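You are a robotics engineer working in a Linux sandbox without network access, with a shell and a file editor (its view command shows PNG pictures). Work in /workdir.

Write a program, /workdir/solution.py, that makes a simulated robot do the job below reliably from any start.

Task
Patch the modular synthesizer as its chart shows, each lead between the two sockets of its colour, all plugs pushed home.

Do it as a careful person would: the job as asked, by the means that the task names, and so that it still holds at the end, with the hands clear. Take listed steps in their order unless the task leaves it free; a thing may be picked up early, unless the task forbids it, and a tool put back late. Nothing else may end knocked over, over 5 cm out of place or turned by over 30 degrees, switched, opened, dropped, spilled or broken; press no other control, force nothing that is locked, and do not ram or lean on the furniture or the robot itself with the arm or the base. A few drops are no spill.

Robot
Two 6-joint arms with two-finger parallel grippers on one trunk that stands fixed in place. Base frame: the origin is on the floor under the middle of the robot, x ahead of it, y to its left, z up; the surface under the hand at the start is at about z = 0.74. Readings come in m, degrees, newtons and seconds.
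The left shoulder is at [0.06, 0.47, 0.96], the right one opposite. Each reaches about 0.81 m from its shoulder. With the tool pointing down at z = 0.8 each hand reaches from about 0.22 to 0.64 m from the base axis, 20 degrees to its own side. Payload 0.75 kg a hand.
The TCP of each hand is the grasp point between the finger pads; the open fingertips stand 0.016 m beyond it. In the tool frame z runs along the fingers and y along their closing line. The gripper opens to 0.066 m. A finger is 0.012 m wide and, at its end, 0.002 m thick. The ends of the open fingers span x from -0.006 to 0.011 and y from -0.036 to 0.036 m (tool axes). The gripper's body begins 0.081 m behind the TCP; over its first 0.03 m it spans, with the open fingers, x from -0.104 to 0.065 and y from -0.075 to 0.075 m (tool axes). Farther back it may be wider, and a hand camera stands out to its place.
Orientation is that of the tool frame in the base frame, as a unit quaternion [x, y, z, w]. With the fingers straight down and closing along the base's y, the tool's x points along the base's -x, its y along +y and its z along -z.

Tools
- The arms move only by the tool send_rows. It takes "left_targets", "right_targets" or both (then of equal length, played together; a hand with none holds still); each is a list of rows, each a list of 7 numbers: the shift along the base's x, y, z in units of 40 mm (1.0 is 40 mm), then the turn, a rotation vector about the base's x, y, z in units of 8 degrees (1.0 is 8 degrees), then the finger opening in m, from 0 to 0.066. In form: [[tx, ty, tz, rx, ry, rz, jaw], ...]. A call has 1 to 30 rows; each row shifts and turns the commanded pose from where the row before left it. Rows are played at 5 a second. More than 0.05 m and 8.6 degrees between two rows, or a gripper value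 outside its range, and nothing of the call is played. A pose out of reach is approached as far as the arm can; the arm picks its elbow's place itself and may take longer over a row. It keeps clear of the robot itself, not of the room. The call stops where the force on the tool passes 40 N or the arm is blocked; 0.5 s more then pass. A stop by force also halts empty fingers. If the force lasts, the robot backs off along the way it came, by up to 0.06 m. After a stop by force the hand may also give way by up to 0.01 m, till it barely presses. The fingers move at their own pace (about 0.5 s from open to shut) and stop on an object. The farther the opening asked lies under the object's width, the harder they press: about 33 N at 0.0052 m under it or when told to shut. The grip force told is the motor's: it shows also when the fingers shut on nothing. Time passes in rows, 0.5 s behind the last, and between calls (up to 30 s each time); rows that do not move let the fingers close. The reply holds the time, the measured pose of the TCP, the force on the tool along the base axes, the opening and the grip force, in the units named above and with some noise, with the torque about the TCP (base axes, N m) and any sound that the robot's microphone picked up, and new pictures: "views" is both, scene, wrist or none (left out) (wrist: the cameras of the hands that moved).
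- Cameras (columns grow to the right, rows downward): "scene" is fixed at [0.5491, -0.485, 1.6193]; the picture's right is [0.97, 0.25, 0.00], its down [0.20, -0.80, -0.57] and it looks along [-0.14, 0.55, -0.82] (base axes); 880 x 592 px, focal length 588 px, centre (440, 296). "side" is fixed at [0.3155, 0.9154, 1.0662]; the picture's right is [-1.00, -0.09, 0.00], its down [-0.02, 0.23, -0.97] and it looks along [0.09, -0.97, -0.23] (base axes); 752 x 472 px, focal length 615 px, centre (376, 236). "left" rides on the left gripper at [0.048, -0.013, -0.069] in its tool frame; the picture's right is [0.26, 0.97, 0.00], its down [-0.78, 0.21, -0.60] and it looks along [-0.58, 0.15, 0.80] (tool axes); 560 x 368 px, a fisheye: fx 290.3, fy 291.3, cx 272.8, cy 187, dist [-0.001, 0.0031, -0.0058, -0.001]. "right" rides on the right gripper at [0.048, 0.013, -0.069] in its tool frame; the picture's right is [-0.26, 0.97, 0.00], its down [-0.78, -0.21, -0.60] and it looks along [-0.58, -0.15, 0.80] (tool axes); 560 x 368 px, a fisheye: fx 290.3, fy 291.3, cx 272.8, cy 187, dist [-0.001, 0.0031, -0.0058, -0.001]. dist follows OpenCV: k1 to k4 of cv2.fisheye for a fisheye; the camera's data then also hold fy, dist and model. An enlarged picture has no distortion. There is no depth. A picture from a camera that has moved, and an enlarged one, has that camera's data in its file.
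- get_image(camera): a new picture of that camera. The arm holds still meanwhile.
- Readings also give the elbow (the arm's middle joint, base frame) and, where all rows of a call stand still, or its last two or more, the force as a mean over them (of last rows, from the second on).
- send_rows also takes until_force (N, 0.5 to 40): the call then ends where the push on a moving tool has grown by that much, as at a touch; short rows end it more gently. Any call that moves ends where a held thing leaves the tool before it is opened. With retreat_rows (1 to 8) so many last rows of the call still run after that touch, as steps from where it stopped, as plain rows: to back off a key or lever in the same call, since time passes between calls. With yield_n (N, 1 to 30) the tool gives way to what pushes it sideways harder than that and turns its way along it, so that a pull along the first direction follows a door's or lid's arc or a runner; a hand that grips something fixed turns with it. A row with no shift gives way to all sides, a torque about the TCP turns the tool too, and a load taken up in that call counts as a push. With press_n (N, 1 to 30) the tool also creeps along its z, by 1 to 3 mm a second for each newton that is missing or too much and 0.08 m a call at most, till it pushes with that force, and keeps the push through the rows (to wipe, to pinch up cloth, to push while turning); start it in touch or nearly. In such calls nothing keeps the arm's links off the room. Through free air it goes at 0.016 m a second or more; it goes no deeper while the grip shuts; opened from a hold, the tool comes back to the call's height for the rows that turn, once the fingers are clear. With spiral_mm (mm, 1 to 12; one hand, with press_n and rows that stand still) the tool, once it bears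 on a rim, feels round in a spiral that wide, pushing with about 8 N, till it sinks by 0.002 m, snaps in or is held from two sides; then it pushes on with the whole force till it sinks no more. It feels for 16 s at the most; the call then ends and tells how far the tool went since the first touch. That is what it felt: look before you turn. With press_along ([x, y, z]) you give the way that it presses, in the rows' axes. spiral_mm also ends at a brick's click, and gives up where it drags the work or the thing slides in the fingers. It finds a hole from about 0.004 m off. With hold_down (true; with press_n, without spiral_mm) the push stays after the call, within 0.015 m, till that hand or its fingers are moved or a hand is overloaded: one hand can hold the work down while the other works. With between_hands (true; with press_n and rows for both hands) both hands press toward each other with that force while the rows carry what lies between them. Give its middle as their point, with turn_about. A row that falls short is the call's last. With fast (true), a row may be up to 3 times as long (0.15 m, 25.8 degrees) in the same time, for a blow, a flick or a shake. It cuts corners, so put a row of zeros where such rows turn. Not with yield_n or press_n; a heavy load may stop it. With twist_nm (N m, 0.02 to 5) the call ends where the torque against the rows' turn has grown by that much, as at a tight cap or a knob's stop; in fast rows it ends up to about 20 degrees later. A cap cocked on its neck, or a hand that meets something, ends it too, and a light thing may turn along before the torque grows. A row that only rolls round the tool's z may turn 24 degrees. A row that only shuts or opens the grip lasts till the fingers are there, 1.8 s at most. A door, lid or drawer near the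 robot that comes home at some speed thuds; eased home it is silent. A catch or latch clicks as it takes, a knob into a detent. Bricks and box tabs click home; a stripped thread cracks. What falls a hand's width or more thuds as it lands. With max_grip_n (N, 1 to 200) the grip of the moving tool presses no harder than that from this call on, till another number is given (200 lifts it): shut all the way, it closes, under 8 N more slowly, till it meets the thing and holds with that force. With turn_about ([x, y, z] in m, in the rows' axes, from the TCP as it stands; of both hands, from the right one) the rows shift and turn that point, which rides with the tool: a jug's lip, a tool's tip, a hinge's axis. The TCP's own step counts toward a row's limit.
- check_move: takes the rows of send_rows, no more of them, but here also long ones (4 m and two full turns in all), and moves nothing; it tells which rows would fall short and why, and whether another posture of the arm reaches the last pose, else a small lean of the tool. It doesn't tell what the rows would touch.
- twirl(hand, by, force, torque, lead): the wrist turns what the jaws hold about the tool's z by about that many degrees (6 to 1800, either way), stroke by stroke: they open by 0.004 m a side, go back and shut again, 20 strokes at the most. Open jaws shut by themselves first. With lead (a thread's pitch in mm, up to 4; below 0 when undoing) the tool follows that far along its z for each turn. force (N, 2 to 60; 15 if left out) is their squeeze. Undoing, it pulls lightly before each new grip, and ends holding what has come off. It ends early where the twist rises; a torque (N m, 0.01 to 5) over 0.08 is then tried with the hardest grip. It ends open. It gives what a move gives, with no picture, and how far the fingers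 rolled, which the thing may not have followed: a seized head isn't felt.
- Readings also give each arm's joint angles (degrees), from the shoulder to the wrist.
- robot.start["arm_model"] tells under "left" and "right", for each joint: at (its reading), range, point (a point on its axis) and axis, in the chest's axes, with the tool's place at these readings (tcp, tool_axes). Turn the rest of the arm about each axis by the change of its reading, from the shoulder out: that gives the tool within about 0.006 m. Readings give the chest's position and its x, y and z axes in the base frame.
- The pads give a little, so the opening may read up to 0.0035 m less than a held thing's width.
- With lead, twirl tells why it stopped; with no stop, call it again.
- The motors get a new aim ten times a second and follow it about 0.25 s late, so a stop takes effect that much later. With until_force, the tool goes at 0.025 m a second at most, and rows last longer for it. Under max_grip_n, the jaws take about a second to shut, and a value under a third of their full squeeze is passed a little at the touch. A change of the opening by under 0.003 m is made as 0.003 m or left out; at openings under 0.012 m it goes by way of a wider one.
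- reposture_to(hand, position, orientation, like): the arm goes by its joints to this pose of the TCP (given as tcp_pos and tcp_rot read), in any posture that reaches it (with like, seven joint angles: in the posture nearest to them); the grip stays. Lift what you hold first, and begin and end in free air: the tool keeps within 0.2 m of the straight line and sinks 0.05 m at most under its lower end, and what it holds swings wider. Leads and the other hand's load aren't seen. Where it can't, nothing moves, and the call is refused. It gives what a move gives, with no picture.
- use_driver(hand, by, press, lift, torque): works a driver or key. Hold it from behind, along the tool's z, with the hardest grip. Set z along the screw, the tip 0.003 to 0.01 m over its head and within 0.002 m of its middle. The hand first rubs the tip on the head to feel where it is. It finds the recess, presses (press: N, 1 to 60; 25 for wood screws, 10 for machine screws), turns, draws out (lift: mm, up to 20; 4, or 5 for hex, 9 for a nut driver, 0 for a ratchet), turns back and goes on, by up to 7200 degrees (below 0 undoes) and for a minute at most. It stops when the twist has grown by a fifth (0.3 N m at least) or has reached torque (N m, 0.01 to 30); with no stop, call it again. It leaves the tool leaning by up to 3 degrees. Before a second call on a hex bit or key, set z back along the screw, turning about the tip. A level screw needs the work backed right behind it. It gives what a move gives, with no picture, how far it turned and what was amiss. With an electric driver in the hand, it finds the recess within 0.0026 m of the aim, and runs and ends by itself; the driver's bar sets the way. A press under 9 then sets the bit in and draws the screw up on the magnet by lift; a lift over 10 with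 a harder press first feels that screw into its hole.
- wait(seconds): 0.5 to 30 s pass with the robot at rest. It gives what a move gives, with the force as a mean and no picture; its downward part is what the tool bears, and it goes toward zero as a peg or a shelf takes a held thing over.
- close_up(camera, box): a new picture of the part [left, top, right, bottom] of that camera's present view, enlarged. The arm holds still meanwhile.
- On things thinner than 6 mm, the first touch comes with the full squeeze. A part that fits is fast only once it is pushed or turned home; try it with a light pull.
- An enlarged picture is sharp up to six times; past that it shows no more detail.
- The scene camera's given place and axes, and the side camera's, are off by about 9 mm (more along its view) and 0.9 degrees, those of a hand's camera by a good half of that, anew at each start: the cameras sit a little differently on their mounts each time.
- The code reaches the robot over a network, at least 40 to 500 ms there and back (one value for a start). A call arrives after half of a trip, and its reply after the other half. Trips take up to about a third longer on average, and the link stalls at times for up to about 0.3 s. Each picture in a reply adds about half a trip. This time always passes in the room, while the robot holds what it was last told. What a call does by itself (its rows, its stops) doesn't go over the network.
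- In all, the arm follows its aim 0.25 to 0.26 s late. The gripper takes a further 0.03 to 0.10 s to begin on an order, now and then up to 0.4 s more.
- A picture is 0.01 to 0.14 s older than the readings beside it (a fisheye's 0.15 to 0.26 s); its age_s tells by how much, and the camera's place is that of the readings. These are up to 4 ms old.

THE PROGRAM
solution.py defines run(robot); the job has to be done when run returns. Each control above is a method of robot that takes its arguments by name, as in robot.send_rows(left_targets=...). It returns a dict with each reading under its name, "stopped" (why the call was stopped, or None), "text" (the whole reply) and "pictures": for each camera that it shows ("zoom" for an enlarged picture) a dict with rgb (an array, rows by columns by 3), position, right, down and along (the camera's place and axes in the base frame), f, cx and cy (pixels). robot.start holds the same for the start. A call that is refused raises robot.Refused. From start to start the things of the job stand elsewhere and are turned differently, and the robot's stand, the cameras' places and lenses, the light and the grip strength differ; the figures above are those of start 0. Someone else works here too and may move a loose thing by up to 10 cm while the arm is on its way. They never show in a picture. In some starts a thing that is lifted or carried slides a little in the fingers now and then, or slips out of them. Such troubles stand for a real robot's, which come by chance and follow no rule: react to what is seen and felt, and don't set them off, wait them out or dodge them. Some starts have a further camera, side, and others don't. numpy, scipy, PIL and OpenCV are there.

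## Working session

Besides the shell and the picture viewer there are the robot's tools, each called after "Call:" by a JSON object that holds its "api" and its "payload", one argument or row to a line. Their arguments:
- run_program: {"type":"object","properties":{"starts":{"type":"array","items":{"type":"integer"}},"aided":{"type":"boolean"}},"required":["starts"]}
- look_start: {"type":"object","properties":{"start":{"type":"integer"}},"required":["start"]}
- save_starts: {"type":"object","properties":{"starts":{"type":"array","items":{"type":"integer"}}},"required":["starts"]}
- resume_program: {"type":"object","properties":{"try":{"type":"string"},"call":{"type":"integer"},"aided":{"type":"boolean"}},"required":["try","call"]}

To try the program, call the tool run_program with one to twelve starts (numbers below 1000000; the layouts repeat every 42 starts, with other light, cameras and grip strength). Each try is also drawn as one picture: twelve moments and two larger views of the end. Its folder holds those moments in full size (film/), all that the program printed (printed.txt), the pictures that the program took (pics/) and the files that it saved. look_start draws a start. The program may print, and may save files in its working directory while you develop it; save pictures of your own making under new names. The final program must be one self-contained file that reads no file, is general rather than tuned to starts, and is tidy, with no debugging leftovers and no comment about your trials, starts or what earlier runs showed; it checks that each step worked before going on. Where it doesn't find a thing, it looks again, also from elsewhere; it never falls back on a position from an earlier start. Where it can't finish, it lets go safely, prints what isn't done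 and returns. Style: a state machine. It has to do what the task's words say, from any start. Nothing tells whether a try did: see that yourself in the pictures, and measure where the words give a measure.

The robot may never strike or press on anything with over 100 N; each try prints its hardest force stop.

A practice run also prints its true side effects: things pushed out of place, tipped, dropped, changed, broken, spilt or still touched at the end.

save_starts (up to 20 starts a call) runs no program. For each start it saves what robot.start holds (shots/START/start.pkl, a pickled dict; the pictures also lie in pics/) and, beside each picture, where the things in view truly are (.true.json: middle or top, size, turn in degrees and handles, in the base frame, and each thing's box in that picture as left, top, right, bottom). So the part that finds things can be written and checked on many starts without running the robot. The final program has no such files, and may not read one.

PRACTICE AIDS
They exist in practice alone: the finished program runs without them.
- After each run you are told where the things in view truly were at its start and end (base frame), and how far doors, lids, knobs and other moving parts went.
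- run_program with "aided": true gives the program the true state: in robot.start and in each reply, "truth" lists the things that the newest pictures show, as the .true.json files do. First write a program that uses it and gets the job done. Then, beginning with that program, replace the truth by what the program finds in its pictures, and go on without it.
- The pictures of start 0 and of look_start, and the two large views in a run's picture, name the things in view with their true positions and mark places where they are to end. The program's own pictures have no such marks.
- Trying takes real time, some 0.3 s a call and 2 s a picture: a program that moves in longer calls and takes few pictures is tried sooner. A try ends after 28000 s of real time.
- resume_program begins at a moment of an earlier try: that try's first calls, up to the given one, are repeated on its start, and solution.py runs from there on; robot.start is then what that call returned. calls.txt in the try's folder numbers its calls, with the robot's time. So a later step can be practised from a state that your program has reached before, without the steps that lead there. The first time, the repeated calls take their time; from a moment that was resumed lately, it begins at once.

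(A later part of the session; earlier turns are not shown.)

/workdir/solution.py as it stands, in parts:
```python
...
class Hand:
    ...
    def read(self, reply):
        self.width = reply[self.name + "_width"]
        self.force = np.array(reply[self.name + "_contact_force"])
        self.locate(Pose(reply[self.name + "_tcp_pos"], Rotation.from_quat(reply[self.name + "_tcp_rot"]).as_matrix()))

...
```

View /workdir/v/m.png

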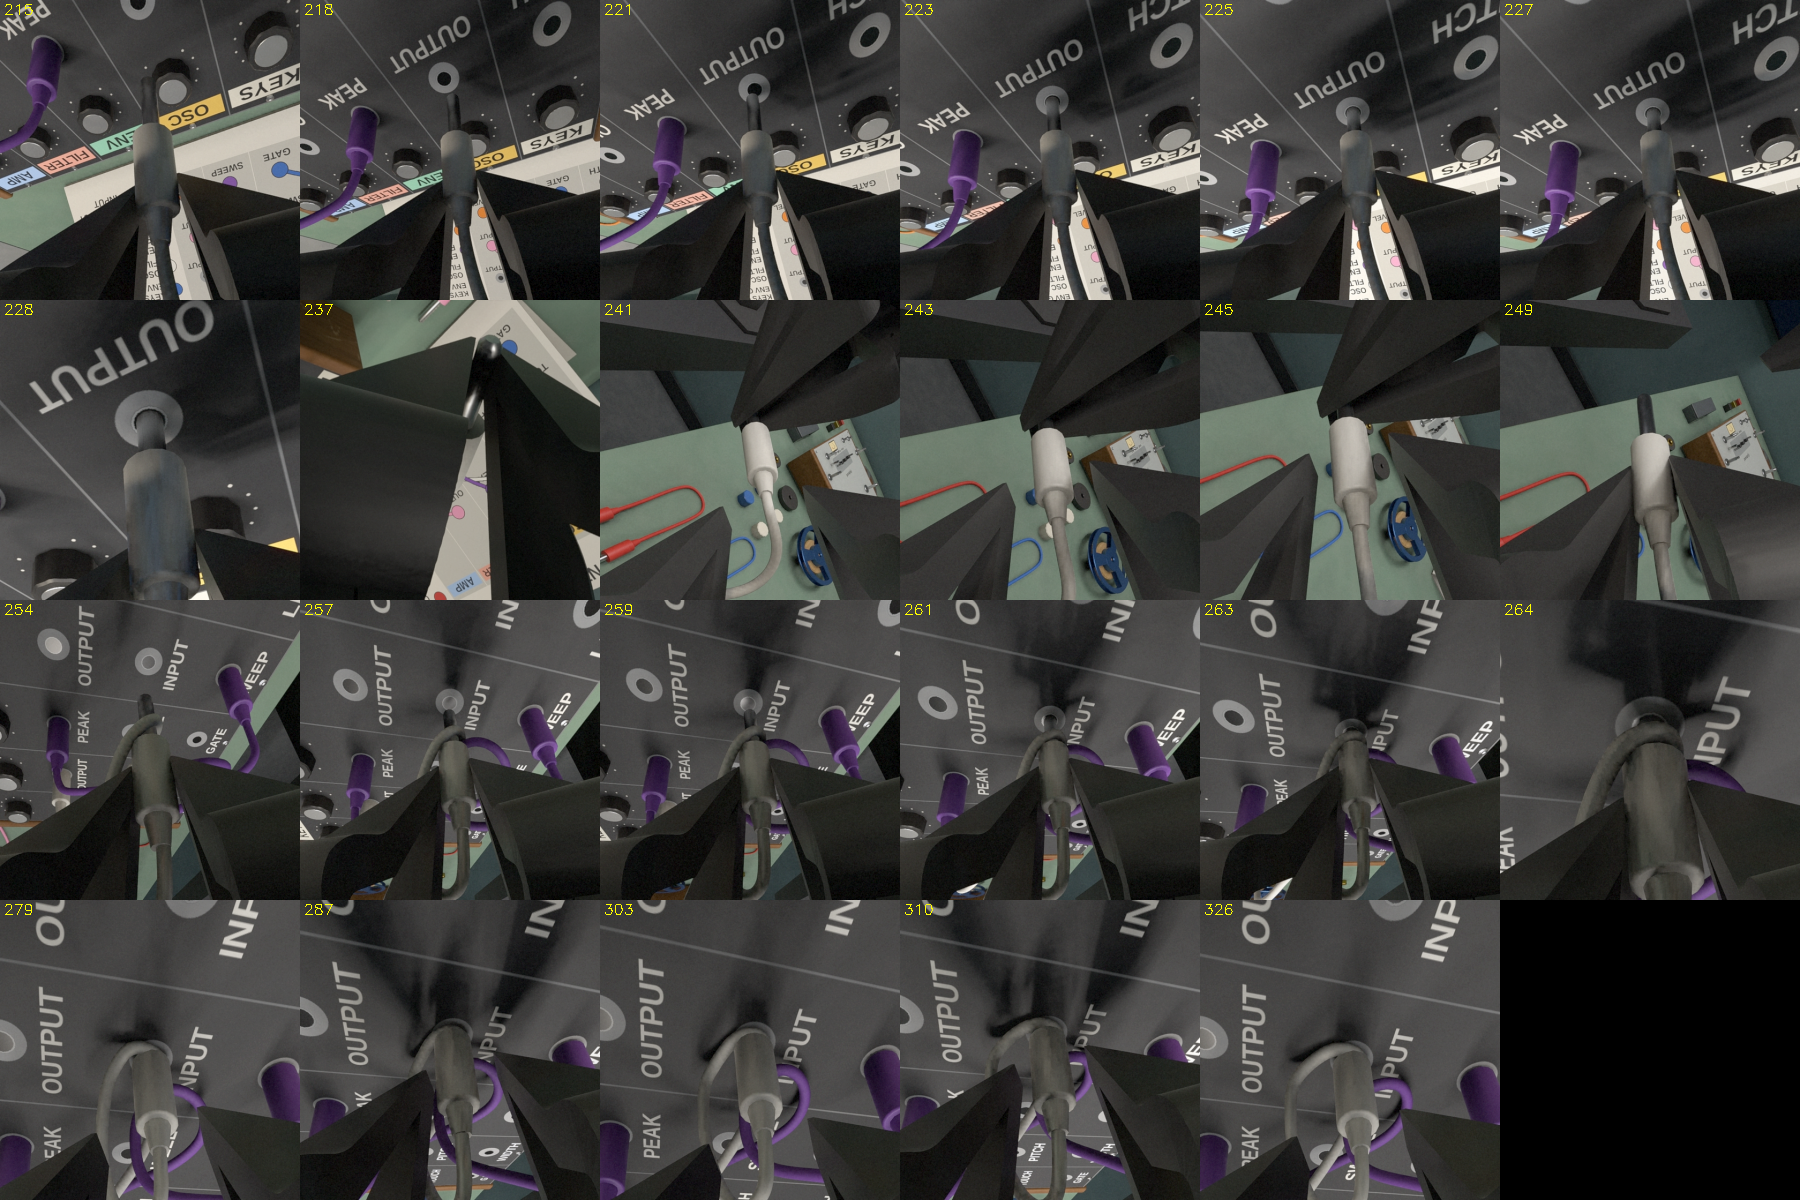

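```bash
cd /workdir && cmp solution.py runs/050_start166/solution.py && cmp solution.py final_v2.py && echo identical; python3 -c "import ast;ast.parse(open('solution.py').read());print('parses')"; grep -n -i -E "start [0-9]|trial|debug|todo|open\(|pickle|/workdir|truth" solution.py; grep -c "print(" solution.py; tail -qn1 runs/050_start*/printed.txt | sort | uniq -c
```

```text
identical
parses
2
     11 All leads are patched.
      1 Not done: a white plug is not home
```

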